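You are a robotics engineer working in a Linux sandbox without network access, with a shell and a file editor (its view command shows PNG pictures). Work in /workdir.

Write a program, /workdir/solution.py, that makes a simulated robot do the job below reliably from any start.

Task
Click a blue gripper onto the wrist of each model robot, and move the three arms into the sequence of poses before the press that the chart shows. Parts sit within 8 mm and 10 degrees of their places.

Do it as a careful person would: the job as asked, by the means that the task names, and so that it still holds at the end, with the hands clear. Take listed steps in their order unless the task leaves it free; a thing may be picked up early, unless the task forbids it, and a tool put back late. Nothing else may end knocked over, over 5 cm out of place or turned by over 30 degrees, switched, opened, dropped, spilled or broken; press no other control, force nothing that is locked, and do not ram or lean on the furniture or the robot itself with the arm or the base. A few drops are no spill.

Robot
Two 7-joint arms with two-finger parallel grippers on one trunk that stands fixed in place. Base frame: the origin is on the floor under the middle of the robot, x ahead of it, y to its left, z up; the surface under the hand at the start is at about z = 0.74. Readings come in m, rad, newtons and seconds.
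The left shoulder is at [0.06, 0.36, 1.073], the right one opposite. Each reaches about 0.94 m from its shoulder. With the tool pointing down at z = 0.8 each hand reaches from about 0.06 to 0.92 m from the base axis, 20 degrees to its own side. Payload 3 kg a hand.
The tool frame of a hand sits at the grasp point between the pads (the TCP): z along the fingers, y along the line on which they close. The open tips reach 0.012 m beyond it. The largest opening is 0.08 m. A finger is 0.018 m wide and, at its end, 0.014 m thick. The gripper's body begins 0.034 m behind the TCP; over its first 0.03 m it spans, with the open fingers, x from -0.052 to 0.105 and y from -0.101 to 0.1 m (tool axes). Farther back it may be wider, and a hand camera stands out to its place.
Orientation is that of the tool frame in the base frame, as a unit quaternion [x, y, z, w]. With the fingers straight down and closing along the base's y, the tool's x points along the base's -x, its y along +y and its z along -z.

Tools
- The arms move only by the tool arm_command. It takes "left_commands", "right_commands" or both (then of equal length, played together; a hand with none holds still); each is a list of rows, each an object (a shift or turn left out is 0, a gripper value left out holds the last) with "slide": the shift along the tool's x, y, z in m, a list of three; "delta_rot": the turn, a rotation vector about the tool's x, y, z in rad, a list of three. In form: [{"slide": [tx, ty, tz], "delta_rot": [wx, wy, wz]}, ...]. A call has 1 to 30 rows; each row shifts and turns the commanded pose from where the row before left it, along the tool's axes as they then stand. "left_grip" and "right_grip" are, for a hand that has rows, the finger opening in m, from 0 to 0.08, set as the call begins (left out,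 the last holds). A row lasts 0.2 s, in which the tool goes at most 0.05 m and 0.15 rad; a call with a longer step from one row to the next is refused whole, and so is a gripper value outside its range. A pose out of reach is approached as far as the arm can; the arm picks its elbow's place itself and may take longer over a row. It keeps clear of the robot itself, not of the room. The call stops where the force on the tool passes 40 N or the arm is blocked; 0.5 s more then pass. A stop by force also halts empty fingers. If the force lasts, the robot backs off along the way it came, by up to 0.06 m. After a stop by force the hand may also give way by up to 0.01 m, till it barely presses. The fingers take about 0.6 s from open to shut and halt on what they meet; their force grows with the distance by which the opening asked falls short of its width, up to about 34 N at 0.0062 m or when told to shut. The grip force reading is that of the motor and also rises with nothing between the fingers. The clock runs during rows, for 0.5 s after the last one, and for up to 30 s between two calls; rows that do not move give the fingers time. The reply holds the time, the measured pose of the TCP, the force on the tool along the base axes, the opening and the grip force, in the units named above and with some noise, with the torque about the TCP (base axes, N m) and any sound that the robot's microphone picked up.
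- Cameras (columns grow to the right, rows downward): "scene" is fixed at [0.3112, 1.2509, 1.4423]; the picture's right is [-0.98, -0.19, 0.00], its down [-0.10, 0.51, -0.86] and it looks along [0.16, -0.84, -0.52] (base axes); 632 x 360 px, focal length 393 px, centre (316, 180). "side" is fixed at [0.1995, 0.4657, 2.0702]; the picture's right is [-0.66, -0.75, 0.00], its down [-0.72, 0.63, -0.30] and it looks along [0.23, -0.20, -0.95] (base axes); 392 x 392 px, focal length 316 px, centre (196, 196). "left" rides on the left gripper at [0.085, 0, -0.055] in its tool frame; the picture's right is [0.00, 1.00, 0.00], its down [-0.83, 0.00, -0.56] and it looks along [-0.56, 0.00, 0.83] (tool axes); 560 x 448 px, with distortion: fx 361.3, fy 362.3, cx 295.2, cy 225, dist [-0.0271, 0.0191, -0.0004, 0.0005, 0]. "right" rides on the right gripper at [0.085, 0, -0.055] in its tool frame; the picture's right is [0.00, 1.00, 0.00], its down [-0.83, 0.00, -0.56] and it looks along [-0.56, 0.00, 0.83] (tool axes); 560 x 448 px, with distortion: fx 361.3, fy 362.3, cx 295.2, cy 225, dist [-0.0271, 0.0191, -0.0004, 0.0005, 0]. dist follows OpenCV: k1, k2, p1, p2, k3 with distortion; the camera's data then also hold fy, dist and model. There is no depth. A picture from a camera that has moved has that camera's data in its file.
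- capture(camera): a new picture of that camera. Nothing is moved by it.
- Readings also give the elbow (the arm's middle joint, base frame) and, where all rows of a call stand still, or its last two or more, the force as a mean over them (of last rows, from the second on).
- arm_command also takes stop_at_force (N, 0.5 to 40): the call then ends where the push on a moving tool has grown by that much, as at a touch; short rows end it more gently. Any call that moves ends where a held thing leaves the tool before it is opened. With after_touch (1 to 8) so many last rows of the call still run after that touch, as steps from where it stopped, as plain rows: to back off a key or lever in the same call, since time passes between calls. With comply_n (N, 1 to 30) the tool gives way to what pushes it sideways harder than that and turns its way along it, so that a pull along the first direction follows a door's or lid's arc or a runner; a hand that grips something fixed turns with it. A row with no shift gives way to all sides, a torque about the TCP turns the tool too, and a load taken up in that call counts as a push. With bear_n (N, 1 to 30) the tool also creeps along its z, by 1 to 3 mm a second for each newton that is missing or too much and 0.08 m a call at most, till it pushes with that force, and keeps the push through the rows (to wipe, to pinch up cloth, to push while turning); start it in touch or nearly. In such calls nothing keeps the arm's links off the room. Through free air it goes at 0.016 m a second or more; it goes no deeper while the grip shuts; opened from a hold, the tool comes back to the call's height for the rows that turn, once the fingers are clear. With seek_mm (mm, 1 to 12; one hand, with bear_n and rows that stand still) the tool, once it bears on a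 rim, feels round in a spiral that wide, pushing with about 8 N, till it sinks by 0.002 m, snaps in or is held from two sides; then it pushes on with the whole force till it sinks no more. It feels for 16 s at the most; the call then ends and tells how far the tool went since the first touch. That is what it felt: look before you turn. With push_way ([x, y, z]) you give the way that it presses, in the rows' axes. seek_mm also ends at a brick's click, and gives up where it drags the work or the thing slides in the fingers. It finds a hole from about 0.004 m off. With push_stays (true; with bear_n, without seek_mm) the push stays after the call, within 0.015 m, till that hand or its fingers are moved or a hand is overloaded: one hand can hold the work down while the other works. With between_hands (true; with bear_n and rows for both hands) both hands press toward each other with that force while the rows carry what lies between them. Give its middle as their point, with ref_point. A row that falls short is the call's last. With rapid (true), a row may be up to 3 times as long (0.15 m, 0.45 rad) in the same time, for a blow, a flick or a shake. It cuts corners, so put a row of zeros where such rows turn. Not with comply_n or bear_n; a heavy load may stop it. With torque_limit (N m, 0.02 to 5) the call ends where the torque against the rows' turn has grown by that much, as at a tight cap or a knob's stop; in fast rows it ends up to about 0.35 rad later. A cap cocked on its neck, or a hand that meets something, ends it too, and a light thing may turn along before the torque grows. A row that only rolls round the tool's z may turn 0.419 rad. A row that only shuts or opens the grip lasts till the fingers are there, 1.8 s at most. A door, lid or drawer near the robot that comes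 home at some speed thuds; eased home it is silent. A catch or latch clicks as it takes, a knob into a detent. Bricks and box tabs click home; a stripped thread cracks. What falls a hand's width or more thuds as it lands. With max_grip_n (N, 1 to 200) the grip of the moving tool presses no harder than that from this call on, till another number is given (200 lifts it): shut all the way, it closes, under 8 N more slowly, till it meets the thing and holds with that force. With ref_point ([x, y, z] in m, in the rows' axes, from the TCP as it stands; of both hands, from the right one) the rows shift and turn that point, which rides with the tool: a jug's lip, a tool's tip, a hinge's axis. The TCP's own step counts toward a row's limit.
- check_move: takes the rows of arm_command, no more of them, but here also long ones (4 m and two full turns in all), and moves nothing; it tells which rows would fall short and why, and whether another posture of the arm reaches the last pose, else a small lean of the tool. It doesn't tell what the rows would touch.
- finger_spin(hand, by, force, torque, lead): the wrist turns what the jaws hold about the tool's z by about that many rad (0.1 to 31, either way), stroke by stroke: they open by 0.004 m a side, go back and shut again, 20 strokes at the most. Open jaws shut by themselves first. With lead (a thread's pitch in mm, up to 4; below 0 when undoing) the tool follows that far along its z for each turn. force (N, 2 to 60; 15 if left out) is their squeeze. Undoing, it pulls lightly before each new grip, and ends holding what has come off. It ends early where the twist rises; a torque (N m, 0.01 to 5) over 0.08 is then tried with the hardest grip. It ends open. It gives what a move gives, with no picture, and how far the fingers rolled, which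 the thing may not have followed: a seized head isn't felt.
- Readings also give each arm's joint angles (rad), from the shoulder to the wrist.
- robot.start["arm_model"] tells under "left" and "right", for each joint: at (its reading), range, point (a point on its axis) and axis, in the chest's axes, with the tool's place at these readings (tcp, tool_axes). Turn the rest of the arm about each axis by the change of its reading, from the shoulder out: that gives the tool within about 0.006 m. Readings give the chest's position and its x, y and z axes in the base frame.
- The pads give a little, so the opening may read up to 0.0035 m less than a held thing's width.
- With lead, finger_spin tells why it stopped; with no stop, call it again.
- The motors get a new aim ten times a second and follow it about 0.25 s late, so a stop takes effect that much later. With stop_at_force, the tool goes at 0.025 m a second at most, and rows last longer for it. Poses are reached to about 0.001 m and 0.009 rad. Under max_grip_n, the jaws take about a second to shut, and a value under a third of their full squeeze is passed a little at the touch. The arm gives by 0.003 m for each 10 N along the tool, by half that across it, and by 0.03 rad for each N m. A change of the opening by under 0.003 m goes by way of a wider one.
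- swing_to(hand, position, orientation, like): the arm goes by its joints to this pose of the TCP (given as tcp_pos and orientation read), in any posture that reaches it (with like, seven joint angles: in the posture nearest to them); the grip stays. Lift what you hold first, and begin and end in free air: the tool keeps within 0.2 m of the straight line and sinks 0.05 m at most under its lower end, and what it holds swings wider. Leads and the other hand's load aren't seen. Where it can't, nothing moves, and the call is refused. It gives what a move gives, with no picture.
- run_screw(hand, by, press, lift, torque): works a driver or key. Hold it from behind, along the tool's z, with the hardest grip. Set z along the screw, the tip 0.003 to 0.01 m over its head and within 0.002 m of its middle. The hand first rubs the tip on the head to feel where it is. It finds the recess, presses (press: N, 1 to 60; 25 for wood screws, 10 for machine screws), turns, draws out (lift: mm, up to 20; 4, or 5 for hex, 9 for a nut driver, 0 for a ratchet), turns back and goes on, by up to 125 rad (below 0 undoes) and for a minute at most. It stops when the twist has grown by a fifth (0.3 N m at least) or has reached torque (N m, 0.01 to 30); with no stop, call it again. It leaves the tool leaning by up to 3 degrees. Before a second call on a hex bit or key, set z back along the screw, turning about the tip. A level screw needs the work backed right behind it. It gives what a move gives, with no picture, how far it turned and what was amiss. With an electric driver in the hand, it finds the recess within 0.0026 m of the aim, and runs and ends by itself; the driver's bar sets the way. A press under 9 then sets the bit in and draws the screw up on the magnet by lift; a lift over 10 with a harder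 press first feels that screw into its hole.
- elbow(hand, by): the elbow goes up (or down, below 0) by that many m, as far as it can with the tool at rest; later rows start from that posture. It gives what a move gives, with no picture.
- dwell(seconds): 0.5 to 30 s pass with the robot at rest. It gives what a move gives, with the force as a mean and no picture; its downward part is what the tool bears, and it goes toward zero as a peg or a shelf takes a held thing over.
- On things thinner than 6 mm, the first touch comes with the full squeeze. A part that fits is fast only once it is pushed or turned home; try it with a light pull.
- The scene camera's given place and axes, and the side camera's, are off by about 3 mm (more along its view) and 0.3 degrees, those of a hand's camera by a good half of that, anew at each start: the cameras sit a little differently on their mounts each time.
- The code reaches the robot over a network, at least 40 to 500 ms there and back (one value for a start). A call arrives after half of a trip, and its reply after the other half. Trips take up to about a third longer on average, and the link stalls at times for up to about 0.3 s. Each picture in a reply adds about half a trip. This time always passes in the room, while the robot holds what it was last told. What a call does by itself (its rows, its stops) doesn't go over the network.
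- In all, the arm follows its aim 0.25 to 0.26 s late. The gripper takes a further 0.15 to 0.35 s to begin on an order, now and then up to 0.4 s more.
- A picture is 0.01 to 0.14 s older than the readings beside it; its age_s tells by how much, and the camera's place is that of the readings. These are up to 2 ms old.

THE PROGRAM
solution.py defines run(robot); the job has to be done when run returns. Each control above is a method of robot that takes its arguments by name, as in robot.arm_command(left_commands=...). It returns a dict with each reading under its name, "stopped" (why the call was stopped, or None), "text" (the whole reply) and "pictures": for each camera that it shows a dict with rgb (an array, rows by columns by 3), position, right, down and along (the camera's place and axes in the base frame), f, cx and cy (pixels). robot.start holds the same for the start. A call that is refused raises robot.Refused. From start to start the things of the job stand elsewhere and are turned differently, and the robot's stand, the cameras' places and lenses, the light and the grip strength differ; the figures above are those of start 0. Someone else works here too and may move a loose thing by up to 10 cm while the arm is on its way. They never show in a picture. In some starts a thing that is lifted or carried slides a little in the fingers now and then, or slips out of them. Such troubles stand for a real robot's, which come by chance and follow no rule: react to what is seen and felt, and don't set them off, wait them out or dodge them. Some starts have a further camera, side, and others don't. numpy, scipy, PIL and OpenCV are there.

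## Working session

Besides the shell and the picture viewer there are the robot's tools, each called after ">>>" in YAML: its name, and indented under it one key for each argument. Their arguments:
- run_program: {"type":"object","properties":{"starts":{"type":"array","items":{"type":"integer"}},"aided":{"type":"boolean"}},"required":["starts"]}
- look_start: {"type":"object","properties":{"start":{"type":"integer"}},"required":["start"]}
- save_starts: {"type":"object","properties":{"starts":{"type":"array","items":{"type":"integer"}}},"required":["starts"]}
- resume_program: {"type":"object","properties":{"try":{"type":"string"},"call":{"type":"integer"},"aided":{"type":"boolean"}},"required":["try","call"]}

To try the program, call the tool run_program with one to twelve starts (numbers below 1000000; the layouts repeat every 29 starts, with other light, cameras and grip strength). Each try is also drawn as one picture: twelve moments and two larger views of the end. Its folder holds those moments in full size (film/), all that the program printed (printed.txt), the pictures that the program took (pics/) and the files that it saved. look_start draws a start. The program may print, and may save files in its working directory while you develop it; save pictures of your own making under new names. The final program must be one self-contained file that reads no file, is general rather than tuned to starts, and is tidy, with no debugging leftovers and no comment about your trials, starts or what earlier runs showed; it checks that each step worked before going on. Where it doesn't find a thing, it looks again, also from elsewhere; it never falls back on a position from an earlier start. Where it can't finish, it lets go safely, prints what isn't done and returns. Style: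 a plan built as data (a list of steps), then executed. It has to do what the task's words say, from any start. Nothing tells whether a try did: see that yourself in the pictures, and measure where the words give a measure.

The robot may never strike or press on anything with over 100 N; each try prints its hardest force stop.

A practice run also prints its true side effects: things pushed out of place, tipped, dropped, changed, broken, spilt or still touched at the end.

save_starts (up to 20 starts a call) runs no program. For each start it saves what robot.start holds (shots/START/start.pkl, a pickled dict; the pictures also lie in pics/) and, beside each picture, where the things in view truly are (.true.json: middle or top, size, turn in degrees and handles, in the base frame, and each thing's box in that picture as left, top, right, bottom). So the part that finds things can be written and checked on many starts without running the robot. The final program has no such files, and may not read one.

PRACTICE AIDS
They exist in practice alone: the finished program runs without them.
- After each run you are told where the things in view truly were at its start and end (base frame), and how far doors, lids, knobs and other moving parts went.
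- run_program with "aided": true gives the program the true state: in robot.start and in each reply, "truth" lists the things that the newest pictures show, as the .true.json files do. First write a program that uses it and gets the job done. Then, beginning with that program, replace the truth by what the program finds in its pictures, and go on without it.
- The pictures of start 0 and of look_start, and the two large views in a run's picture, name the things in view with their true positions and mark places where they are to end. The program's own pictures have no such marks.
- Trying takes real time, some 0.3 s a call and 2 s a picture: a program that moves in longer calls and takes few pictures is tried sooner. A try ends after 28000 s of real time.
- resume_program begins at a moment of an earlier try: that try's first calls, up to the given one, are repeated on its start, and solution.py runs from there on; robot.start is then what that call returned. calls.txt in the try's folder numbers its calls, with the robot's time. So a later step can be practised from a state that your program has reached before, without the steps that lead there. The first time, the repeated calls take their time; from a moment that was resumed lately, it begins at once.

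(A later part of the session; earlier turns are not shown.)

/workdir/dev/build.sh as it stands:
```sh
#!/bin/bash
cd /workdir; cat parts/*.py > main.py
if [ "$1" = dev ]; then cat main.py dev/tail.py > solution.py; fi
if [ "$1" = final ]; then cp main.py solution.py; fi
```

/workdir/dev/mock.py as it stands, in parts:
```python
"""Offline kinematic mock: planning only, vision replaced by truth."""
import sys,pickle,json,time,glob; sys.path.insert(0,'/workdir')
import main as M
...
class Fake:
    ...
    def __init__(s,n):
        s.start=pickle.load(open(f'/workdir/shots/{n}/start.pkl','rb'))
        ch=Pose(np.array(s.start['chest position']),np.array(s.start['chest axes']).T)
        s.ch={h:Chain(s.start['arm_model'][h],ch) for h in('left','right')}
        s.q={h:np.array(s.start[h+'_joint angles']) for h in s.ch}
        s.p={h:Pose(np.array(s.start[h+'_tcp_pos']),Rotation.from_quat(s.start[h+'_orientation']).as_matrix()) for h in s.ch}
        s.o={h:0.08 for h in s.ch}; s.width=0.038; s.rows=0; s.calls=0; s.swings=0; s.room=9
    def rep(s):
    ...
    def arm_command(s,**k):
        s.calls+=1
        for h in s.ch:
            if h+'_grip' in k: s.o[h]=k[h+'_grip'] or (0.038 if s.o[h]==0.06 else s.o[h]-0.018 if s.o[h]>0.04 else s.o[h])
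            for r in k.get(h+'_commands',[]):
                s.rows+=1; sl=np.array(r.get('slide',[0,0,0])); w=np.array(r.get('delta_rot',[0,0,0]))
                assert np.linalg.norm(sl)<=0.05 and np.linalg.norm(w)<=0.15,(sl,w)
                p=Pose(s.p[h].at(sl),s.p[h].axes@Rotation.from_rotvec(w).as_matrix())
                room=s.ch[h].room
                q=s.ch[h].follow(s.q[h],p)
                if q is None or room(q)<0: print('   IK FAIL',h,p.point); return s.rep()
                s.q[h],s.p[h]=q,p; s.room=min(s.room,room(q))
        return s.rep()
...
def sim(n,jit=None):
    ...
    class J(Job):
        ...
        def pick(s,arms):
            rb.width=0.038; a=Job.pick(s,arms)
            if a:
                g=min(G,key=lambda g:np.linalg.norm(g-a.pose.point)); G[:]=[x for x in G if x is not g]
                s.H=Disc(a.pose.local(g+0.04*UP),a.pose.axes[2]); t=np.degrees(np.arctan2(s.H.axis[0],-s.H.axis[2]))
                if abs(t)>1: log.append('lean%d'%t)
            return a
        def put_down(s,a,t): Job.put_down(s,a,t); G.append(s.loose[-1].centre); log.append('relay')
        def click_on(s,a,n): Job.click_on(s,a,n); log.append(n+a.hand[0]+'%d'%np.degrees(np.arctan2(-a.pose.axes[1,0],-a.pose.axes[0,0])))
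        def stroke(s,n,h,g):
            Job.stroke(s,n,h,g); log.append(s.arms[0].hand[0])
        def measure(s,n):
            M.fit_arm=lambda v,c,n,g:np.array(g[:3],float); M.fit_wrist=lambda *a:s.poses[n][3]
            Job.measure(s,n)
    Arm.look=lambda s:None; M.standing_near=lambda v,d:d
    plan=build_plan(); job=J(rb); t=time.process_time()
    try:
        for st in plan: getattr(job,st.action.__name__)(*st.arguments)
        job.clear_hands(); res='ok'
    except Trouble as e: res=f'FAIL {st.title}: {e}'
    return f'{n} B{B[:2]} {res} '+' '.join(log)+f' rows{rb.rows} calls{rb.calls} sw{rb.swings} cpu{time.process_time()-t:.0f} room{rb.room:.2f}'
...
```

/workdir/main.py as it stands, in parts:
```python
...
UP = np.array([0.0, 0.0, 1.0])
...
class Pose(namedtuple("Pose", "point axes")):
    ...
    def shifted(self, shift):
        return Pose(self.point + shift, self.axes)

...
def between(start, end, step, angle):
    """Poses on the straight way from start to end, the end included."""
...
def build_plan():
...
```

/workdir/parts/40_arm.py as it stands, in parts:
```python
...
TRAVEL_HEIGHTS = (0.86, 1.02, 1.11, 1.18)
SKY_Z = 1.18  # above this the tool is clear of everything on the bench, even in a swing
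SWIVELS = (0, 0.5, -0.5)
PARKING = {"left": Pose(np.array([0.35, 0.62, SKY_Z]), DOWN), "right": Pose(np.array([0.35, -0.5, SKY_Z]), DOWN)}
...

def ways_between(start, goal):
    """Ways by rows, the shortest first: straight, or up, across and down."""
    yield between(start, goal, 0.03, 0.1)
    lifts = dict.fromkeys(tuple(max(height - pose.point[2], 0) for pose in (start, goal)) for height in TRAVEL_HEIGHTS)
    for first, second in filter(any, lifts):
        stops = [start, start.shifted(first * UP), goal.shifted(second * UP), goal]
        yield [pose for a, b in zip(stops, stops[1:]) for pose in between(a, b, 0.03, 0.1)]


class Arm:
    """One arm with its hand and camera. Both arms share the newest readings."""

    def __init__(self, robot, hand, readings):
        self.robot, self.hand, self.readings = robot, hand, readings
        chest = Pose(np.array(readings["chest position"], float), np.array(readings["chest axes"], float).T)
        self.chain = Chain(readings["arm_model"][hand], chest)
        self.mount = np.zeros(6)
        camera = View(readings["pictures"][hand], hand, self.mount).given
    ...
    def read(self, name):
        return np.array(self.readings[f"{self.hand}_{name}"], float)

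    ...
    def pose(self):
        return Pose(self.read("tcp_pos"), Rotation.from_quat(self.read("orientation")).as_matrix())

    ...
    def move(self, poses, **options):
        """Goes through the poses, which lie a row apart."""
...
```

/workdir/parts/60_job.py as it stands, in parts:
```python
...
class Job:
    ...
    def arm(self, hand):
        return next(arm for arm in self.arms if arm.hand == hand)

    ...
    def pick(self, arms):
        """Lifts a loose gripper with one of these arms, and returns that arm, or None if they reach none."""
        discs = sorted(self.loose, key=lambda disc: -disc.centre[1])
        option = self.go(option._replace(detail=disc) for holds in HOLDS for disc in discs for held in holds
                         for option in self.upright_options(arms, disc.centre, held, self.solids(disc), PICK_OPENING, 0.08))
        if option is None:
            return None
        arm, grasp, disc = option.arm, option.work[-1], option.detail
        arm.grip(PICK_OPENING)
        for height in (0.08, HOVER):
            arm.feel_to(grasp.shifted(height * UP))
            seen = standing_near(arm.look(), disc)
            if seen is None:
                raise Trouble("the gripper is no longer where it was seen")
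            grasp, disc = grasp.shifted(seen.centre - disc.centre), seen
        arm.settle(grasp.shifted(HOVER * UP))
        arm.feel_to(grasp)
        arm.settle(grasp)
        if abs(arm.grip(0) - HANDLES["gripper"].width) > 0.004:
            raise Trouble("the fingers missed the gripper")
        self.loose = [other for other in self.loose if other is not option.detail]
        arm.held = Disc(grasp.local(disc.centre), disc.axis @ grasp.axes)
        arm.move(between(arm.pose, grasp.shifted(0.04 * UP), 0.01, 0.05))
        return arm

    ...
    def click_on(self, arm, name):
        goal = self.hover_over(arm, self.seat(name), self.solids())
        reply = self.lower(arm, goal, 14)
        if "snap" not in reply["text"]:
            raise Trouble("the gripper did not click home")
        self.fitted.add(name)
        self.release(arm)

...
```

```bash
cd /workdir; python3 - <<'E'
p='parts/40_arm.py'; s=open(p).read()
i=s.index('def ways_between'); j=s.index('class Arm:')
s=s[:i]+'''def ways_between(start, goal):
    """Ways by rows, the plainest first: straight; up, across and down; the same with a slanting rise or fall."""
    yield between(start, goal, 0.03, 0.1)
    lifts = dict.fromkeys(tuple(max(height - pose.point[2], 0) for pose in (start, goal)) for height in TRAVEL_HEIGHTS)
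    for (first, second), slant in itertools.product(filter(any, lifts), SLANTS):
        stops = [start, start.shifted(first * slant), goal.shifted(second * slant), goal]
        yield [pose for a, b in zip(stops, stops[1:]) for pose in between(a, b, 0.03, 0.1)]


'''+s[j:]
s=s.replace('SWIVELS = ','SLANTS = np.array([(0, 0, 1), (0, -0.4, 1), (-0.3, -0.2, 1)])\nSWIVELS = ')
s=s.replace('''"""Ways by rows, the plainest first: straight; up, across and down; the same with a slanting rise or fall."""''','''"""Ways by rows, the lowest first: straight, or up, across and down, upright or at a slant."""''')
open(p,'w').write(s)
p='parts/60_job.py'; s=open(p).read()
s=s.replace('''        arm.move(between(arm.pose, grasp.shifted(0.04 * UP), 0.01, 0.05))''','''        arm.move(between(arm.pose, option.work[0], 0.015, 0.05))''')
open(p,'w').write(s)
p='dev/mock.py'; s=open(p).read()
s=s.replace('g+0.04*UP','g+0.08*UP')
s=s.replace('''                s.q[h],s.p[h]=q,p;''','''                if s.o[h]==0.038: s.top=max(s.top,p.point[2])
                s.q[h],s.p[h]=q,p;''').replace('s.calls=0;','s.calls=0; s.top=0;')
s=s.replace('''def click_on(s,a,n): Job.click_on(s,a,n); log.append(n+a.hand[0]+'%d'%np.degrees(np.arctan2(-a.pose.axes[1,0],-a.pose.axes[0,0])))''','''def click_on(s,a,n):
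            rb.top=0; Job.click_on(s,a,n); log.append(n+a.hand[0]+'%d^%.2f'%(np.degrees(np.arctan2(-a.pose.axes[1,0],-a.pose.axes[0,0])),rb.top))''')
s=s.replace("    plan=build_plan();","    plan=build_plan()[:int(os.environ.get('STEPS',99))];").replace('import sys,','import os,sys,')
open(p,'w').write(s)
E
dev/build.sh dev; export OMP_NUM_THREADS=1 OPENBLAS_NUM_THREADS=1; time STEPS=4 python3 dev/mock.py | uniq
```

```text
0 B[0.45, 0.215] ok views8 Al75^1.11 Bl-45^1.02 Cl-90^1.02 rows562 calls64 sw7 cpu2 room0.15
1 B[0.45, 0.465] ok views8 Al75^1.02 Bl-135^1.11 lean22 Cl-45^1.02 rows504 calls63 sw9 cpu4 room0.12
2 B[0.5, 0.165] ok views8 Al180^1.02 Br45^1.02 Cl-90^1.02 rows605 calls63 sw5 cpu3 room0.28
3 B[0.6, 0.215] ok views8 Al59^1.02 lean22 Bl165^1.02 Cr0^1.02 rows538 calls63 sw8 cpu14 room0.11
4 B[0.6, 0.115] ok views8 Al59^1.02 Br0^1.02 Cr0^1.02 rows606 calls63 sw5 cpu2 room0.04
5 B[0.55, 0.215] ok views8 Al59^1.02 Br0^1.11 Cl-90^1.02 rows636 calls62 sw3 cpu2 room0.13
6 B[0.5, 0.165] ok views8 lean22 Al-30^1.02 Br-14^1.11 Cr0^1.02 rows612 calls63 sw5 cpu16 room0.33
7 B[0.5, 0.215] ok views8 Al59^1.02 Bl-135^1.02 Cr0^1.02 rows591 calls63 sw5 cpu2 room0.17
8 B[0.55, 0.215] ok views8 Al59^1.02 Bl-135^1.02 lean-22 Cl-59^1.02 rows619 calls68 sw7 cpu9 room0.21
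9 B[0.55, 0.165] ok views8 Al45^1.02 Br0^1.02 Cl-90^1.02 rows629 calls61 sw3 cpu3 room0.10
10 B[0.55, 0.165] ok views8 Al45^1.02 Br-29^1.02 lean22 Cl180^1.02 rows597 calls63 sw5 cpu6 room0.10
11 B[0.6, 0.215] ok views8 Al59^1.02 relay Bl-135^1.02 Cr0^1.02 rows697 calls78 sw8 cpu12 room0.11
12 B[0.45, 0.315] ok views8 Al75^1.11 Bl-135^1.02 Cl-89^1.02 rows550 calls64 sw7 cpu3 room0.18
13 B[0.55, 0.165] ok views8 Al59^1.02 Br0^1.02 Cl-90^0.99 rows607 calls63 sw6 cpu2 room0.10
14 B[0.45, 0.165] ok views8 Al45^1.02 Br44^1.02 Cl-90^0.99 rows596 calls63 sw6 cpu3 room0.15
15 B[0.45, 0.215] ok views8 Al75^1.11 Bl-44^1.02 Cr0^1.02 rows546 calls63 sw6 cpu6 room0.14
16 B[0.55, 0.215] ok views8 Al59^1.02 Bl-135^1.02 Cl-90^1.02 rows619 calls64 sw6 cpu2 room0.14
17 B[0.55, 0.265] ok views8 Al75^1.11 Bl-44^1.02 Cl-90^1.02 rows570 calls64 sw7 cpu2 room0.15
18 B[0.5, 0.115] ok views8 Al59^1.18 Br0^1.02 Cr0^1.02 rows588 calls63 sw5 cpu9 room0.13
19 B[0.45, 0.165] ok views8 Al-165^1.02 Bl-135^1.02 Cl-90^1.02 rows594 calls64 sw7 cpu3 room0.30
20 B[0.5, 0.115] ok views8 Al45^1.02 lean22 Bl-134^1.02 lean22 Cr-15^1.02 rows582 calls64 sw7 cpu15 room0.21
21 B[0.5, 0.215] ok views8 Al59^1.02 Br44^1.02 Cr0^1.02 rows596 calls63 sw4 cpu3 room0.16
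22 B[0.5, 0.265] ok views8 Al59^1.02 Bl-135^1.02 lean22 Cl-119^1.02 rows551 calls64 sw7 cpu38 room0.13
23 B[0.55, 0.215] ok views8 Al-59^1.02 Bl-135^1.02 Cl-90^1.02 rows631 calls64 sw6 cpu3 room0.13
24 B[0.45, 0.115] ok views8 Ar29^1.02 Bl-134^1.02 Cr0^1.02 rows639 calls65 sw5 cpu4 room0.10
25 B[0.5, 0.315] ok views8 Al45^1.02 Bl-135^1.02 lean22 Cr-59^1.02 rows563 calls63 sw6 cpu6 room0.21
26 B[0.45, 0.265] ok views8 Al75^1.11 Bl-135^1.02 lean22 Cl-45^1.02 rows557 calls65 sw7 cpu3 room0.22
27 B[0.45, 0.215] ok views8 Al75^1.11 Br44^1.02 Cl-90^1.02 rows596 calls63 sw5 cpu2 room0.12
28 B[0.45, 0.115] ok views8 Ar0^1.11 Bl-135^1.02 Cr0^1.02 rows614 calls67 sw8 cpu6 room0.11
Gripper for C: the held gripper can't be brought to its place.
real	1m38.167s
user	3m6.922s
sys	0m0.278s
```

>>> run_program:
  starts: [1,3,6,8,11,22,25,28]
  aided: true

```text
start 1: the program ran to its end; ended at 876 s after 487 calls; force stops 0; side effects: none; picture: runs/013_start1/film.png
truly, at the start (base frame, m): blue model gripper middle [0.58, 0.25, 0.753], turned -40.0 degrees; blue model gripper middle [0.334, 0.161, 0.753], turned -166.0 degrees; blue model gripper middle [0.576, 0.065, 0.753], turned -7.0 degrees; middle model robot forearm middle [0.395, 0.465, 0.923], turned to 135.0 degrees (shut 45.0, open 135.0); middle model robot wrist middle [0.47, 0.465, 0.932], turned to -90.0 degrees (shut -90.0, open 90.0); right model robot forearm middle [0.395, 0.265, 0.923], turned to 135.0 degrees (shut 45.0, open 135.0); right model robot wrist middle [0.47, 0.265, 0.932], turned to -90.0 degrees (shut -90.0, open 90.0); middle model robot upper arm middle [0.421, 0.465, 0.867], turned to -45.0 degrees (shut -45.0, open 45.0); left model robot forearm middle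 [0.395, 0.665, 0.923], turned to 135.0 degrees (shut 45.0, open 135.0); right model robot upper arm middle [0.421, 0.265, 0.867], turned to -45.0 degrees (shut -45.0, open 45.0); left model robot wrist middle [0.47, 0.665, 0.932], turned to -90.0 degrees (shut -90.0, open 90.0); middle model robot turret middle [0.447, 0.465, 0.8], turned to -0.0 degrees (shut -90.0, open 90.0); left model robot upper arm middle [0.421, 0.665, 0.867], turned to -45.0 degrees (shut -45.0, open 45.0); right model robot turret middle [0.447, 0.265, 0.8], turned to -0.0 degrees (shut -90.0, open 90.0)
truly, at the end (base frame, m): blue model gripper middle [0.45, 0.303, 1.024], turned -158.0 degrees; blue model gripper middle [0.45, 0.75, 0.78], turned 76.0 degrees; blue model gripper middle [0.555, 0.465, 0.919], turned 170.0 degrees; middle model robot forearm middle [0.48, 0.465, 0.958], turned to 90.3 degrees (shut 45.0, open 135.0); left model robot forearm middle [0.45, 0.75, 0.893], turned to 135.0 degrees (shut 45.0, open 135.0); left model robot upper arm middle [0.45, 0.694, 0.867], turned to 44.8 degrees (shut -45.0, open 45.0); middle model robot wrist middle [0.555, 0.465, 0.949], turned to 90.0 degrees (shut -90.0, open 90.0); middle model robot upper arm middle [0.45, 0.465, 0.878], turned to 0.0 degrees (shut -45.0, open 45.0); right model robot forearm middle [0.45, 0.329, 0.944], turned to 90.1 degrees (shut 45.0, open 135.0); right model robot wrist middle [0.45, 0.282, 1.003], turned to -90.0 degrees (shut -90.0, open 90.0); left model robot turret middle [0.45, 0.662, 0.8], turned to 89.9 degrees (shut -90.0, open 90.0); left model robot wrist middle [0.45, 0.75, 0.809], turned to 0.1 degrees (shut -90.0, open 90.0); middle model robot turret middle [0.447, 0.465,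 0.8], turned to -0.0 degrees (shut -90.0, open 90.0); brown sample box left side middle [0.336, -0.457, 0.741], turned to -0.0 degrees (shut 90.0, open 0.0); brown sample box left front ear middle [0.336, -0.567, 0.741], turned to -0.0 degrees (shut 90.0, open 0.0); brown sample box middle [0.44, -0.457, 0.741], turned 0.0 degrees
truly, parts that move: middle model robot forearm turns from 45 (shut) to 135 (open) degrees: 135 at the start, 45.5 to 135 on the way, 90.3 at the end; middle model robot wrist turns from -90 (shut) to 90 (open) degrees: -90 at the start, -90 to 90 on the way, 90 at the end; right model robot forearm turns from 45 (shut) to 135 (open) degrees: 135 at the start, 90 to 135 on the way, 90.1 at the end; right model robot wrist turns from -90 (shut) to 90 (open) degrees: -90 at the start, -90 to -89 on the way, -90 at the end; middle model robot upper arm turns from -45 (shut) to 45 (open) degrees: -45 at the start, -45 to 0 on the way, 0 at the end; left model robot forearm turns from 45 (shut) to 135 (open) degrees: 135 at the start, 134.5 to 135 on the way, 135 at the end; right model robot upper arm turns from -45 (shut) to 45 (open) degrees: -45 at the start, -45 to -44.9 on the way, -45 at the end; left model robot wrist turns from -90 (shut) to 90 (open) degrees: -90 at the start, -90 to 0.3 on the way, 0.1 at the end
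Gripper for B: the gripper is no longer where it was seen.
Gripper for C: the left hand did not arrive (stopped in row 14 (left hand): the held thing left the tool; the commanded pose is now the measured one).
All three models carry a blue gripper and stand as the chart shows.

start 3: the program ran to its end; ended at 798 s after 441 calls; force stops 0; side effects: none; picture: runs/013_start3/film.png
truly, at the start (base frame, m): blue model gripper middle [0.7, -0.113, 0.753], turned -177.0 degrees; blue model gripper middle [0.453, -0.027, 0.753], turned -138.0 degrees; blue model gripper middle [0.563, -0.212, 0.753], turned -39.0 degrees; middle model robot forearm middle [0.545, 0.215, 0.923], turned to 135.0 degrees (shut 45.0, open 135.0); middle model robot wrist middle [0.62, 0.215, 0.932], turned to -90.0 degrees (shut -90.0, open 90.0); right model robot forearm middle [0.545, 0.015, 0.923], turned to 135.0 degrees (shut 45.0, open 135.0); right model robot wrist middle [0.62, 0.015, 0.932], turned to -90.0 degrees (shut -90.0, open 90.0); middle model robot upper arm middle [0.571, 0.215, 0.867], turned to -45.0 degrees (shut -45.0, open 45.0); right model robot upper arm middle [0.571, 0.015, 0.867], turned to -45.0 degrees (shut -45.0, open 45.0); left model robot forearm middle [0.545, 0.415, 0.923], turned to 135.0 degrees (shut 45.0, open 135.0); left model robot wrist middle [0.62, 0.415, 0.932], turned to -90.0 degrees (shut -90.0, open 90.0); middle model robot turret middle [0.597, 0.215, 0.8], turned to -0.0 degrees (shut -90.0, open 90.0); right model robot turret middle [0.597, 0.015, 0.8], turned to -0.0 degrees (shut -90.0, open 90.0); left model robot upper arm middle [0.571, 0.415, 0.867], turned to -45.0 degrees (shut -45.0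, open 45.0); left model robot turret middle [0.597, 0.415, 0.8], turned to -0.0 degrees (shut -90.0, open 90.0)
truly, at the end (base frame, m): blue model gripper middle [0.6, 0.053, 1.024], turned 93.0 degrees; blue model gripper middle [0.705, 0.215, 0.92], turned -43.0 degrees; blue model gripper middle [0.601, 0.5, 0.78], turned -50.0 degrees; left model robot forearm middle [0.601, 0.5, 0.893], turned to 135.0 degrees (shut 45.0, open 135.0); left model robot upper arm middle [0.6, 0.444, 0.867], turned to 44.8 degrees (shut -45.0, open 45.0)
truly, parts that move: middle model robot forearm turns from 45 (shut) to 135 (open) degrees: 135 at the start, 45 to 135 on the way, 90.3 at the end; middle model robot wrist turns from -90 (shut) to 90 (open) degrees: -90 at the start, -90 to 90 on the way, 90 at the end; right model robot forearm turns from 45 (shut) to 135 (open) degrees: 135 at the start, 89.8 to 135 on the way, 89.9 at the end; right model robot wrist turns from -90 (shut) to 90 (open) degrees: -90 at the start, -90 to -89.8 on the way, -90 at the end; middle model robot upper arm turns from -45 (shut) to 45 (open) degrees: -45 at the start, -45 to -0 on the way, -0.2 at the end; right model robot upper arm turns from -45 (shut) to 45 (open) degrees: -45 at the start, -45 to -44.3 on the way, -45 at the end; left model robot forearm turns from 45 (shut) to 135 (open) degrees: 135 at the start, 135 to 135 on the way, 135 at the end; left model robot wrist turns from -90 (shut) to 90 (open) degrees: -90 at the start, -90 to 0.3 on the way, 0.1 at the end
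Gripper for A: the gripper is no longer where it was seen.
All three models carry a blue gripper and stand as the chart shows.

start 6: the program ran to its end; ended at 837 s after 418 calls; force stops 0; side effects: none; picture: runs/013_start6/film.png
truly, at the start (base frame, m): blue model gripper middle [0.765, -0.072, 0.753], turned -122.0 degrees; blue model gripper middle [0.696, -0.221, 0.753], turned 157.0 degrees; blue model gripper middle [0.438, -0.169, 0.753], turned -56.0 degrees; middle model robot wrist middle [0.52, 0.165, 0.932], turned to -90.0 degrees (shut -90.0, open 90.0); left model robot wrist middle [0.52, 0.365, 0.932], turned to -90.0 degrees (shut -90.0, open 90.0); middle model robot forearm middle [0.445, 0.165, 0.923], turned to 135.0 degrees (shut 45.0, open 135.0); left model robot forearm middle [0.445, 0.365, 0.923], turned to 135.0 degrees (shut 45.0, open 135.0); middle model robot upper arm middle [0.471, 0.165, 0.867], turned to -45.0 degrees (shut -45.0, open 45.0); right model robot wrist middle [0.52, -0.035, 0.932], turned to -90.0 degrees (shut -90.0, open 90.0); left model robot upper arm middle [0.471, 0.365, 0.867], turned to -45.0 degrees (shut -45.0, open 45.0); right model robot forearm middle [0.445, -0.035, 0.923], turned to 135.0 degrees (shut 45.0, open 135.0); middle model robot turret middle [0.497, 0.165, 0.8], turned to -0.0 degrees (shut -90.0, open 90.0); right model robot upper arm middle [0.471, -0.035, 0.867], turned to -45.0 degrees (shut -45.0, open 45.0); left model robot turret middle [0.497, 0.365, 0.8], turned to -0.0 degrees (shut -90.0, open 90.0); right model robot turret middle [0.497, -0.035, 0.8], turned to -0.0 degrees (shut -90.0, open 90.0)
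truly, at the end (base frame, m): blue model gripper middle [0.604, 0.165, 0.919], turned -59.0 degrees; blue model gripper middle [0.5, 0.003, 1.024], turned 63.0 degrees; blue model gripper middle [0.5, 0.45, 0.78], turned -48.0 degrees; left model robot forearm middle [0.5, 0.45, 0.893], turned to 135.0 degrees (shut 45.0, open 135.0); left model robot upper arm middle [0.5, 0.394, 0.867], turned to 45.0 degrees (shut -45.0, open 45.0); left model robot wrist middle [0.5, 0.45, 0.809], turned to 0.1 degrees (shut -90.0, open 90.0); brown sample box left lid wing middle [0.396, -0.539, 0.741], turned to 0.0 degrees (shut 90.0, open 0.0)
truly, parts that move: middle model robot wrist turns from -90 (shut) to 90 (open) degrees: -90 at the start, -90 to 90 on the way, 90 at the end; left model robot wrist turns from -90 (shut) to 90 (open) degrees: -90 at the start, -90 to 0.3 on the way, 0.1 at the end; middle model robot forearm turns from 45 (shut) to 135 (open) degrees: 135 at the start, 45.2 to 135 on the way, 90.4 at the end; left model robot forearm turns from 45 (shut) to 135 (open) degrees: 135 at the start, 135 to 135 on the way, 135 at the end; middle model robot upper arm turns from -45 (shut) to 45 (open) degrees: -45 at the start, -45 to -0.3 on the way, -0.3 at the end; right model robot wrist turns from -90 (shut) to 90 (open) degrees: -90 at the start, -90 to -89.8 on the way, -89.9 at the end; left model robot upper arm turns from -45 (shut) to 45 (open) degrees: -45 at the start, -45 to 45 on the way, 45 at the end; right model robot forearm turns from 45 (shut) to 135 (open) degrees: 135 at the start, 89.8 to 135 on the way, 89.8 at the end
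All three models carry a blue gripper and stand as the chart shows.

start 8: the program ran to its end; ended at 212 s after 144 calls; force stops 0; side effects: tm gripper a is still touched; picture: runs/013_start8/film.png
truly, at the start (base frame, m): blue model gripper middle [0.418, 0.051, 0.753], turned -26.0 degrees; blue model gripper middle [0.43, -0.216, 0.753], turned -117.0 degrees; blue model gripper middle [0.563, -0.131, 0.753], turned -120.0 degrees; middle model robot wrist middle [0.57, 0.215, 0.932], turned to -90.0 degrees (shut -90.0, open 90.0); middle model robot forearm middle [0.495, 0.215, 0.923], turned to 135.0 degrees (shut 45.0, open 135.0); right model robot wrist middle [0.57, 0.015, 0.932], turned to -90.0 degrees (shut -90.0, open 90.0); right model robot forearm middle [0.495, 0.015, 0.923], turned to 135.0 degrees (shut 45.0, open 135.0); middle model robot upper arm middle [0.521, 0.215, 0.867], turned to -45.0 degrees (shut -45.0, open 45.0); left model robot wrist middle [0.57, 0.415, 0.932], turned to -90.0 degrees (shut -90.0, open 90.0); left model robot forearm middle [0.495, 0.415, 0.923], turned to 135.0 degrees (shut 45.0, open 135.0); right model robot upper arm middle [0.521, 0.015, 0.867], turned to -45.0 degrees (shut -45.0, open 45.0); left model robot upper arm middle [0.521, 0.415, 0.867], turned to -45.0 degrees (shut -45.0, open 45.0); middle model robot turret middle [0.547, 0.215, 0.8], turned to -0.0 degrees (shut -90.0, open 90.0)
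truly, at the end (base frame, m): blue model gripper middle [0.416, 0.052, 1.076], turned -26.0 degrees; blue model gripper middle [0.571, 0.215, 0.961], turned -72.0 degrees; blue model gripper middle [0.57, 0.415, 0.961], turned -120.0 degrees; right model robot forearm middle [0.496, 0.015, 0.923], turned to 135.0 degrees (shut 45.0, open 135.0); right model robot wrist middle [0.571, 0.015, 0.932], turned to -90.0 degrees (shut -90.0, open 90.0); middle model robot forearm middle [0.495, 0.215, 0.923], turned to 135.0 degrees (shut 45.0, open 135.0); right model robot upper arm middle [0.522, 0.015, 0.867], turned to -44.6 degrees (shut -45.0, open 45.0); middle model robot wrist middle [0.571, 0.215, 0.932], turned to -89.9 degrees (shut -90.0, open 90.0); middle model robot upper arm middle [0.521, 0.215, 0.867], turned to -44.7 degrees (shut -45.0, open 45.0); right model robot turret middle [0.547, 0.015, 0.8], turned to 0.5 degrees (shut -90.0, open 90.0); middle model robot turret middle [0.547, 0.215, 0.8], turned to -0.2 degrees (shut -90.0, open 90.0); left model robot forearm middle [0.495, 0.415, 0.923], turned to 135.0 degrees (shut 45.0, open 135.0); left model robot wrist middle [0.57, 0.415, 0.932], turned to -90.0 degrees (shut -90.0, open 90.0); left model robot upper arm middle [0.521, 0.415, 0.867], turned to -44.8 degrees (shut -45.0, open 45.0); brown sample box left lid wing middle [0.446, -0.489, 0.741], turned to 0.0 degrees (shut 90.0, open 0.0)
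truly, parts that move: middle model robot wrist turns from -90 (shut) to 90 (open) degrees: -90 at the start, -90 to -89.8 on the way, -89.9 at the end; middle model robot forearm turns from 45 (shut) to 135 (open) degrees: 135 at the start, 135 to 135 on the way, 135 at the end; right model robot wrist turns from -90 (shut) to 90 (open) degrees: -90 at the start, -90 to -90 on the way, -90 at the end; right model robot forearm turns from 45 (shut) to 135 (open) degrees: 135 at the start, 135 to 135 on the way, 135 at the end; middle model robot upper arm turns from -45 (shut) to 45 (open) degrees: -45 at the start, -45 to -44.7 on the way, -44.7 at the end; left model robot wrist turns from -90 (shut) to 90 (open) degrees: -90 at the start, -90 to -90 on the way, -90 at the end; left model robot forearm turns from 45 (shut) to 135 (open) degrees: 135 at the start, 135 to 135 on the way, 135 at the end; right model robot upper arm turns from -45 (shut) to 45 (open) degrees: -45 at the start, -45 to -44.6 on the way, -44.6 at the end
Gripper for C: no gripper is seen between the fingers.
Gripper for C: no gripper is seen between the fingers.
Gripper for C: no gripper is seen between the fingers.
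Gripper for C: no gripper is seen between the fingers.
Gripper for C: no gripper is seen between the fingers.
Gripper for C: no gripper is seen between the fingers.
Gripper for C: no gripper is seen between the fingers.
Gripper for C: no gripper is seen between the fingers.
Stopped: the gripper could not be fitted. Not done: click a blue gripper onto model C; move model A by its elbow to (90, -45, 135, -90); move model A by its gripper to (90, -45, 135, -45); move model A by its gripper to (90, -45, 135, 0); move model A by its elbow to (90, 0, 135, 0); move model A by its elbow to (90, 45, 135, 0); move model B by its gripper to (0, -45, 90, 0); move model B by its gripper to (0, -45, 45, 90); move model B by its wrist to (0, -45, 90, 90); move model B by its elbow to (0, 0, 90, 90); move model C by its elbow to (-90, -45, 135, -90); move model C by its gripper to (-90, -45, 90, -90); check model A against the chart; check model B against the chart; check model C against the chart.
Not done: move the hands clear (no gripper is seen between the fingers).

start 11: the program ran to its end; ended at 691 s after 425 calls; force stops 0; side effects: tm gripper a on the floor; tm gripper c on the floor; picture: runs/013_start11/film.png
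truly, at the start (base frame, m): blue model gripper middle [0.763, -0.083, 0.753], turned -115.0 degrees; blue model gripper middle [0.482, -0.182, 0.753], turned 22.0 degrees; blue model gripper middle [0.756, -0.177, 0.753], turned -36.0 degrees; middle model robot wrist middle [0.62, 0.215, 0.932], turned to -90.0 degrees (shut -90.0, open 90.0); middle model robot forearm middle [0.545, 0.215, 0.923], turned to 135.0 degrees (shut 45.0, open 135.0); middle model robot upper arm middle [0.571, 0.215, 0.867], turned to -45.0 degrees (shut -45.0, open 45.0); right model robot wrist middle [0.62, 0.015, 0.932], turned to -90.0 degrees (shut -90.0, open 90.0); right model robot forearm middle [0.545, 0.015, 0.923], turned to 135.0 degrees (shut 45.0, open 135.0); left model robot wrist middle [0.62, 0.415, 0.932], turned to -90.0 degrees (shut -90.0, open 90.0); left model robot forearm middle [0.545, 0.415, 0.923], turned to 135.0 degrees (shut 45.0, open 135.0); right model robot upper arm middle [0.571, 0.015, 0.867], turned to -45.0 degrees (shut -45.0, open 45.0); middle model robot turret middle [0.597, 0.215, 0.8], turned to -0.0 degrees (shut -90.0, open 90.0); left model robot upper arm middle [0.571, 0.415, 0.867], turned to -45.0 degrees (shut -45.0, open 45.0); right model robot turret middle [0.597, 0.015, 0.8], turned to -0.0 degrees (shut -90.0, open 90.0); left model robot turret middle [0.597, 0.415, 0.8], turned to -0.0 degrees (shut -90.0, open 90.0)
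truly, at the end (base frame, m): blue model gripper middle [0.149, -0.717, 0.016], turned 15.0 degrees; blue model gripper middle [0.621, 0.415, 0.961], turned 13.0 degrees; blue model gripper middle [0.65, 0.015, 0.016], turned -79.0 degrees; left model robot forearm middle [0.546, 0.415, 0.923], turned to 135.0 degrees (shut 45.0, open 135.0); left model robot wrist middle [0.621, 0.415, 0.932], turned to -89.9 degrees (shut -90.0, open 90.0); left model robot upper arm middle [0.572, 0.415, 0.867], turned to -44.7 degrees (shut -45.0, open 45.0)
truly, parts that move: middle model robot wrist turns from -90 (shut) to 90 (open) degrees: -90 at the start, -90 to -90 on the way, -90 at the end; middle model robot forearm turns from 45 (shut) to 135 (open) degrees: 135 at the start, 135 to 135 on the way, 135 at the end; middle model robot upper arm turns from -45 (shut) to 45 (open) degrees: -45 at the start, -45 to -45 on the way, -45 at the end; right model robot wrist turns from -90 (shut) to 90 (open) degrees: -90 at the start, -90 to -90 on the way, -90 at the end; right model robot forearm turns from 45 (shut) to 135 (open) degrees: 135 at the start, 135 to 135 on the way, 135 at the end; left model robot wrist turns from -90 (shut) to 90 (open) degrees: -90 at the start, -90 to -89.9 on the way, -89.9 at the end; left model robot forearm turns from 45 (shut) to 135 (open) degrees: 135 at the start, 135 to 135 on the way, 135 at the end; right model robot upper arm turns from -45 (shut) to 45 (open) degrees: -45 at the start, -45 to -45 on the way, -45 at the end
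Gripper for B: the left hand did not arrive (stopped in row 7 (left hand): the held thing left the tool; the commanded pose is now the measured one).
Gripper for B: the left hand did not arrive (stopped in row 9 (left hand): the held thing left the tool; the commanded pose is now the measured one).
Gripper for B: no loose blue gripper is in sight.
Gripper for B: no loose blue gripper is in sight.
Gripper for B: no loose blue gripper is in sight.
Gripper for B: no loose blue gripper is in sight.
Gripper for B: no loose blue gripper is in sight.
Gripper for B: no loose blue gripper is in sight.
Stopped: the gripper could not be fitted. Not done: click a blue gripper onto model B; click a blue gripper onto model C; move model A by its elbow to (90, -45, 135, -90); move model A by its gripper to (90, -45, 135, -45); move model A by its gripper to (90, -45, 135, 0); move model A by its elbow to (90, 0, 135, 0); move model A by its elbow to (90, 45, 135, 0); move model B by its gripper to (0, -45, 90, 0); move model B by its gripper to (0, -45, 45, 90); move model B by its wrist to (0, -45, 90, 90); move model B by its elbow to (0, 0, 90, 90); move model C by its elbow to (-90, -45, 135, -90); move model C by its gripper to (-90, -45, 90, -90); check model A against the chart; check model B against the chart; check model C against the chart.

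start 22: the program ran to its end; ended at 734 s after 433 calls; force stops 0; side effects: none; picture: runs/013_start22/film.png
truly, at the start (base frame, m): blue model gripper middle [0.355, -0.012, 0.753], turned -123.0 degrees; blue model gripper middle [0.761, 0.027, 0.753], turned 95.0 degrees; blue model gripper middle [0.453, -0.153, 0.753], turned -20.0 degrees; middle model robot wrist middle [0.52, 0.265, 0.932], turned to -90.0 degrees (shut -90.0, open 90.0); middle model robot forearm middle [0.445, 0.265, 0.923], turned to 135.0 degrees (shut 45.0, open 135.0); right model robot wrist middle [0.52, 0.065, 0.932], turned to -90.0 degrees (shut -90.0, open 90.0); left model robot wrist middle [0.52, 0.465, 0.932], turned to -90.0 degrees (shut -90.0, open 90.0); right model robot forearm middle [0.445, 0.065, 0.923], turned to 135.0 degrees (shut 45.0, open 135.0); middle model robot upper arm middle [0.471, 0.265, 0.867], turned to -45.0 degrees (shut -45.0, open 45.0); right model robot upper arm middle [0.471, 0.065, 0.867], turned to -45.0 degrees (shut -45.0, open 45.0); left model robot forearm middle [0.445, 0.465, 0.923], turned to 135.0 degrees (shut 45.0, open 135.0); middle model robot turret middle [0.497, 0.265, 0.8], turned to -0.0 degrees (shut -90.0, open 90.0); left model robot upper arm middle [0.471, 0.465, 0.867], turned to -45.0 degrees (shut -45.0, open 45.0); brown sample box lid flap middle [0.49, -0.343, 0.741], turned to 0.0 degrees (shut 90.0, open 0.0); right model robot turret middle [0.497, 0.065, 0.8], turned to -0.0 degrees (shut -90.0, open 90.0)
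truly, at the end (base frame, m): blue model gripper middle [0.5, 0.55, 0.78], turned 34.0 degrees; blue model gripper middle [0.5, 0.103, 1.024], turned 5.0 degrees; blue model gripper middle [0.605, 0.265, 0.919], turned 159.0 degrees; left model robot forearm middle [0.5, 0.55, 0.893], turned to 135.0 degrees (shut 45.0, open 135.0); left model robot upper arm middle [0.5, 0.494, 0.867], turned to 44.9 degrees (shut -45.0, open 45.0); left model robot wrist middle [0.5, 0.55, 0.809], turned to 0.0 degrees (shut -90.0, open 90.0); left model robot turret middle [0.5, 0.462, 0.8], turned to 90.0 degrees (shut -90.0, open 90.0); brown sample box left back ear middle [0.386, -0.547, 0.741], turned to 0.0 degrees (shut 90.0, open 0.0); brown sample box left lid wing middle [0.396, -0.439, 0.741], turned to 0.0 degrees (shut 90.0, open 0.0)
truly, parts that move: middle model robot wrist turns from -90 (shut) to 90 (open) degrees: -90 at the start, -90 to 90 on the way, 90 at the end; middle model robot forearm turns from 45 (shut) to 135 (open) degrees: 135 at the start, 45.5 to 135 on the way, 90.3 at the end; right model robot wrist turns from -90 (shut) to 90 (open) degrees: -90 at the start, -90 to -89.8 on the way, -90 at the end; left model robot wrist turns from -90 (shut) to 90 (open) degrees: -90 at the start, -90 to 0.3 on the way, 0 at the end; right model robot forearm turns from 45 (shut) to 135 (open) degrees: 135 at the start, 89.6 to 135 on the way, 89.8 at the end; middle model robot upper arm turns from -45 (shut) to 45 (open) degrees: -45 at the start, -45 to 0.1 on the way, 0.1 at the end; right model robot upper arm turns from -45 (shut) to 45 (open) degrees: -45 at the start, -45 to -44.5 on the way, -45 at the end; left model robot forearm turns from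 45 (shut) to 135 (open) degrees: 135 at the start, 135 to 135 on the way, 135 at the end
Gripper for C: the gripper did not click home.
All three models carry a blue gripper and stand as the chart shows.

start 25: the program ran to its end; ended at 203 s after 123 calls; force stops 0; side effects: tm gripper b is still touched; picture: runs/013_start25/film.png
truly, at the start (base frame, m): blue model gripper middle [0.344, -0.035, 0.753], turned -174.0 degrees; blue model gripper middle [0.506, -0.064, 0.753], turned -154.0 degrees; blue model gripper middle [0.699, 0.11, 0.753], turned -154.0 degrees; middle model robot wrist middle [0.52, 0.315, 0.932], turned to -90.0 degrees (shut -90.0, open 90.0); middle model robot forearm middle [0.445, 0.315, 0.923], turned to 135.0 degrees (shut 45.0, open 135.0); left model robot wrist middle [0.52, 0.515, 0.932], turned to -90.0 degrees (shut -90.0, open 90.0); left model robot forearm middle [0.445, 0.515, 0.923], turned to 135.0 degrees (shut 45.0, open 135.0); middle model robot upper arm middle [0.471, 0.315, 0.867], turned to -45.0 degrees (shut -45.0, open 45.0); right model robot wrist middle [0.52, 0.115, 0.932], turned to -90.0 degrees (shut -90.0, open 90.0); right model robot forearm middle [0.445, 0.115, 0.923], turned to 135.0 degrees (shut 45.0, open 135.0); left model robot upper arm middle [0.471, 0.515, 0.867], turned to -45.0 degrees (shut -45.0, open 45.0); middle model robot turret middle [0.497, 0.315, 0.8], turned to -0.0 degrees (shut -90.0, open 90.0); right model robot upper arm middle [0.471, 0.115, 0.867], turned to -45.0 degrees (shut -45.0, open 45.0); left model robot turret middle [0.497, 0.515, 0.8], turned to -0.0 degrees (shut -90.0, open 90.0); right model robot turret middle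 [0.497, 0.115, 0.8], turned to -0.0 degrees (shut -90.0, open 90.0)
truly, at the end (base frame, m): blue model gripper middle [0.521, 0.515, 0.961], turned -175.0 degrees; blue model gripper middle [0.52, 0.315, 1.051], turned 161.0 degrees; blue model gripper middle [0.699, 0.11, 0.753], turned -154.0 degrees; middle model robot wrist middle [0.52, 0.315, 0.932], turned to -90.0 degrees (shut -90.0, open 90.0); middle model robot forearm middle [0.445, 0.315, 0.923], turned to 135.0 degrees (shut 45.0, open 135.0); middle model robot upper arm middle [0.471, 0.315, 0.867], turned to -45.0 degrees (shut -45.0, open 45.0); left model robot wrist middle [0.521, 0.515, 0.932], turned to -90.0 degrees (shut -90.0, open 90.0); right model robot wrist middle [0.52, 0.115, 0.932], turned to -90.0 degrees (shut -90.0, open 90.0); left model robot forearm middle [0.446, 0.515, 0.923], turned to 135.0 degrees (shut 45.0, open 135.0); right model robot forearm middle [0.445, 0.115, 0.923], turned to 135.0 degrees (shut 45.0, open 135.0); middle model robot turret middle [0.497, 0.315, 0.8], turned to -0.0 degrees (shut -90.0, open 90.0); left model robot upper arm middle [0.471, 0.515, 0.867], turned to -44.8 degrees (shut -45.0, open 45.0); right model robot upper arm middle [0.471, 0.115, 0.867], turned to -45.0 degrees (shut -45.0, open 45.0); left model robot turret middle [0.497, 0.515, 0.8], turned to -0.0 degrees (shut -90.0, open 90.0); right model robot turret middle [0.497, 0.115, 0.8], turned to -0.0 degrees (shut -90.0, open 90.0); brown sample box left back ear middle [0.386, -0.497, 0.741], turned to 0.0 degrees (shut 90.0, open 0.0)
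truly, parts that move: middle model robot wrist turns from -90 (shut) to 90 (open) degrees: -90 at the start, -90 to -90 on the way, -90 at the end; middle model robot forearm turns from 45 (shut) to 135 (open) degrees: 135 at the start, 135 to 135 on the way, 135 at the end; left model robot wrist turns from -90 (shut) to 90 (open) degrees: -90 at the start, -90 to -90 on the way, -90 at the end; left model robot forearm turns from 45 (shut) to 135 (open) degrees: 135 at the start, 135 to 135 on the way, 135 at the end; middle model robot upper arm turns from -45 (shut) to 45 (open) degrees: -45 at the start, -45 to -45 on the way, -45 at the end; right model robot wrist turns from -90 (shut) to 90 (open) degrees: -90 at the start, -90 to -90 on the way, -90 at the end; right model robot forearm turns from 45 (shut) to 135 (open) degrees: 135 at the start, 135 to 135 on the way, 135 at the end; left model robot upper arm turns from -45 (shut) to 45 (open) degrees: -45 at the start, -45 to -44.6 on the way, -44.8 at the end
Gripper for B: no gripper is seen between the fingers.
Gripper for B: no gripper is seen between the fingers.
Gripper for B: no gripper is seen between the fingers.
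Gripper for B: no gripper is seen between the fingers.
Gripper for B: no gripper is seen between the fingers.
Gripper for B: no gripper is seen between the fingers.
Gripper for B: no gripper is seen between the fingers.
Gripper for B: no gripper is seen between the fingers.
Stopped: the gripper could not be fitted. Not done: click a blue gripper onto model B; click a blue gripper onto model C; move model A by its elbow to (90, -45, 135, -90); move model A by its gripper to (90, -45, 135, -45); move model A by its gripper to (90, -45, 135, 0); move model A by its elbow to (90, 0, 135, 0); move model A by its elbow to (90, 45, 135, 0); move model B by its gripper to (0, -45, 90, 0); move model B by its gripper to (0, -45, 45, 90); move model B by its wrist to (0, -45, 90, 90); move model B by its elbow to (0, 0, 90, 90); move model C by its elbow to (-90, -45, 135, -90); move model C by its gripper to (-90, -45, 90, -90); check model A against the chart; check model B against the chart; check model C against the chart.
Not done: move the hands clear (no gripper is seen between the fingers).

start 28: the program ran to its end; ended at 203 s after 123 calls; force stops 0; side effects: tm gripper a is still touched; picture: runs/013_start28/film.png
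truly, at the start (base frame, m): blue model gripper middle [0.318, -0.23, 0.753], turned -73.0 degrees; blue model gripper middle [0.659, -0.226, 0.753], turned -24.0 degrees; blue model gripper middle [0.514, -0.298, 0.753], turned -177.0 degrees; middle model robot forearm middle [0.395, 0.115, 0.923], turned to 135.0 degrees (shut 45.0, open 135.0); right model robot forearm middle [0.395, -0.085, 0.923], turned to 135.0 degrees (shut 45.0, open 135.0); middle model robot wrist middle [0.47, 0.115, 0.932], turned to -90.0 degrees (shut -90.0, open 90.0); right model robot wrist middle [0.47, -0.085, 0.932], turned to -90.0 degrees (shut -90.0, open 90.0); middle model robot upper arm middle [0.421, 0.115, 0.867], turned to -45.0 degrees (shut -45.0, open 45.0); right model robot upper arm middle [0.421, -0.085, 0.867], turned to -45.0 degrees (shut -45.0, open 45.0); left model robot forearm middle [0.395, 0.315, 0.923], turned to 135.0 degrees (shut 45.0, open 135.0); left model robot wrist middle [0.47, 0.315, 0.932], turned to -90.0 degrees (shut -90.0, open 90.0); middle model robot turret middle [0.447, 0.115, 0.8], turned to -0.0 degrees (shut -90.0, open 90.0); right model robot turret middle [0.447, -0.085, 0.8], turned to -0.0 degrees (shut -90.0, open 90.0); left model robot upper arm middle [0.421, 0.315, 0.867], turned to -45.0 degrees (shut -45.0, open 45.0)
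truly, at the end (base frame, m): blue model gripper middle [0.471, 0.116, 1.231], turned -119.0 degrees; blue model gripper middle [0.47, 0.315, 0.961], turned -24.0 degrees; blue model gripper middle [0.514, -0.298, 0.753], turned -177.0 degrees; middle model robot wrist middle [0.47, 0.115, 0.932], turned to -90.0 degrees (shut -90.0, open 90.0); middle model robot forearm middle [0.395, 0.115, 0.923], turned to 135.0 degrees (shut 45.0, open 135.0); left model robot wrist middle [0.47, 0.315, 0.932], turned to -90.0 degrees (shut -90.0, open 90.0); right model robot wrist middle [0.47, -0.085, 0.932], turned to -90.0 degrees (shut -90.0, open 90.0); middle model robot upper arm middle [0.421, 0.115, 0.867], turned to -45.0 degrees (shut -45.0, open 45.0); left model robot forearm middle [0.395, 0.315, 0.923], turned to 135.0 degrees (shut 45.0, open 135.0); right model robot forearm middle [0.395, -0.085, 0.923], turned to 135.0 degrees (shut 45.0, open 135.0); left model robot upper arm middle [0.421, 0.315, 0.867], turned to -44.9 degrees (shut -45.0, open 45.0); right model robot upper arm middle [0.421, -0.085, 0.867], turned to -45.0 degrees (shut -45.0, open 45.0); middle model robot turret middle [0.447, 0.115, 0.8], turned to -0.0 degrees (shut -90.0, open 90.0); brown sample box left lid wing middle [0.346, -0.589, 0.741], turned to 0.0 degrees (shut 90.0, open 0.0); brown sample box lid flap middle [0.44, -0.492, 0.741], turned to 0.0 degrees (shut 90.0, open 0.0)
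truly, parts that move: middle model robot forearm turns from 45 (shut) to 135 (open) degrees: 135 at the start, 135 to 135 on the way, 135 at the end; right model robot forearm turns from 45 (shut) to 135 (open) degrees: 135 at the start, 135 to 135 on the way, 135 at the end; middle model robot wrist turns from -90 (shut) to 90 (open) degrees: -90 at the start, -90 to -90 on the way, -90 at the end; right model robot wrist turns from -90 (shut) to 90 (open) degrees: -90 at the start, -90 to -90 on the way, -90 at the end; middle model robot upper arm turns from -45 (shut) to 45 (open) degrees: -45 at the start, -45 to -45 on the way, -45 at the end; right model robot upper arm turns from -45 (shut) to 45 (open) degrees: -45 at the start, -45 to -45 on the way, -45 at the end; left model robot forearm turns from 45 (shut) to 135 (open) degrees: 135 at the start, 135 to 135 on the way, 135 at the end; left model robot wrist turns from -90 (shut) to 90 (open) degrees: -90 at the start, -90 to -90 on the way, -90 at the end
Gripper for B: no gripper is seen between the fingers.
Gripper for B: no gripper is seen between the fingers.
Gripper for B: no gripper is seen between the fingers.
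Gripper for B: no gripper is seen between the fingers.
Gripper for B: no gripper is seen between the fingers.
Gripper for B: no gripper is seen between the fingers.
Gripper for B: no gripper is seen between the fingers.
Gripper for B: no gripper is seen between the fingers.
Stopped: the gripper could not be fitted. Not done: click a blue gripper onto model B; click a blue gripper onto model C; move model A by its elbow to (90, -45, 135, -90); move model A by its gripper to (90, -45, 135, -45); move model A by its gripper to (90, -45, 135, 0); move model A by its elbow to (90, 0, 135, 0); move model A by its elbow to (90, 45, 135, 0); move model B by its gripper to (0, -45, 90, 0); move model B by its gripper to (0, -45, 45, 90); move model B by its wrist to (0, -45, 90, 90); move model B by its elbow to (0, 0, 90, 90); move model C by its elbow to (-90, -45, 135, -90); move model C by its gripper to (-90, -45, 90, -90); check model A against the chart; check model B against the chart; check model C against the chart.
Not done: move the hands clear (no gripper is seen between the fingers).
```

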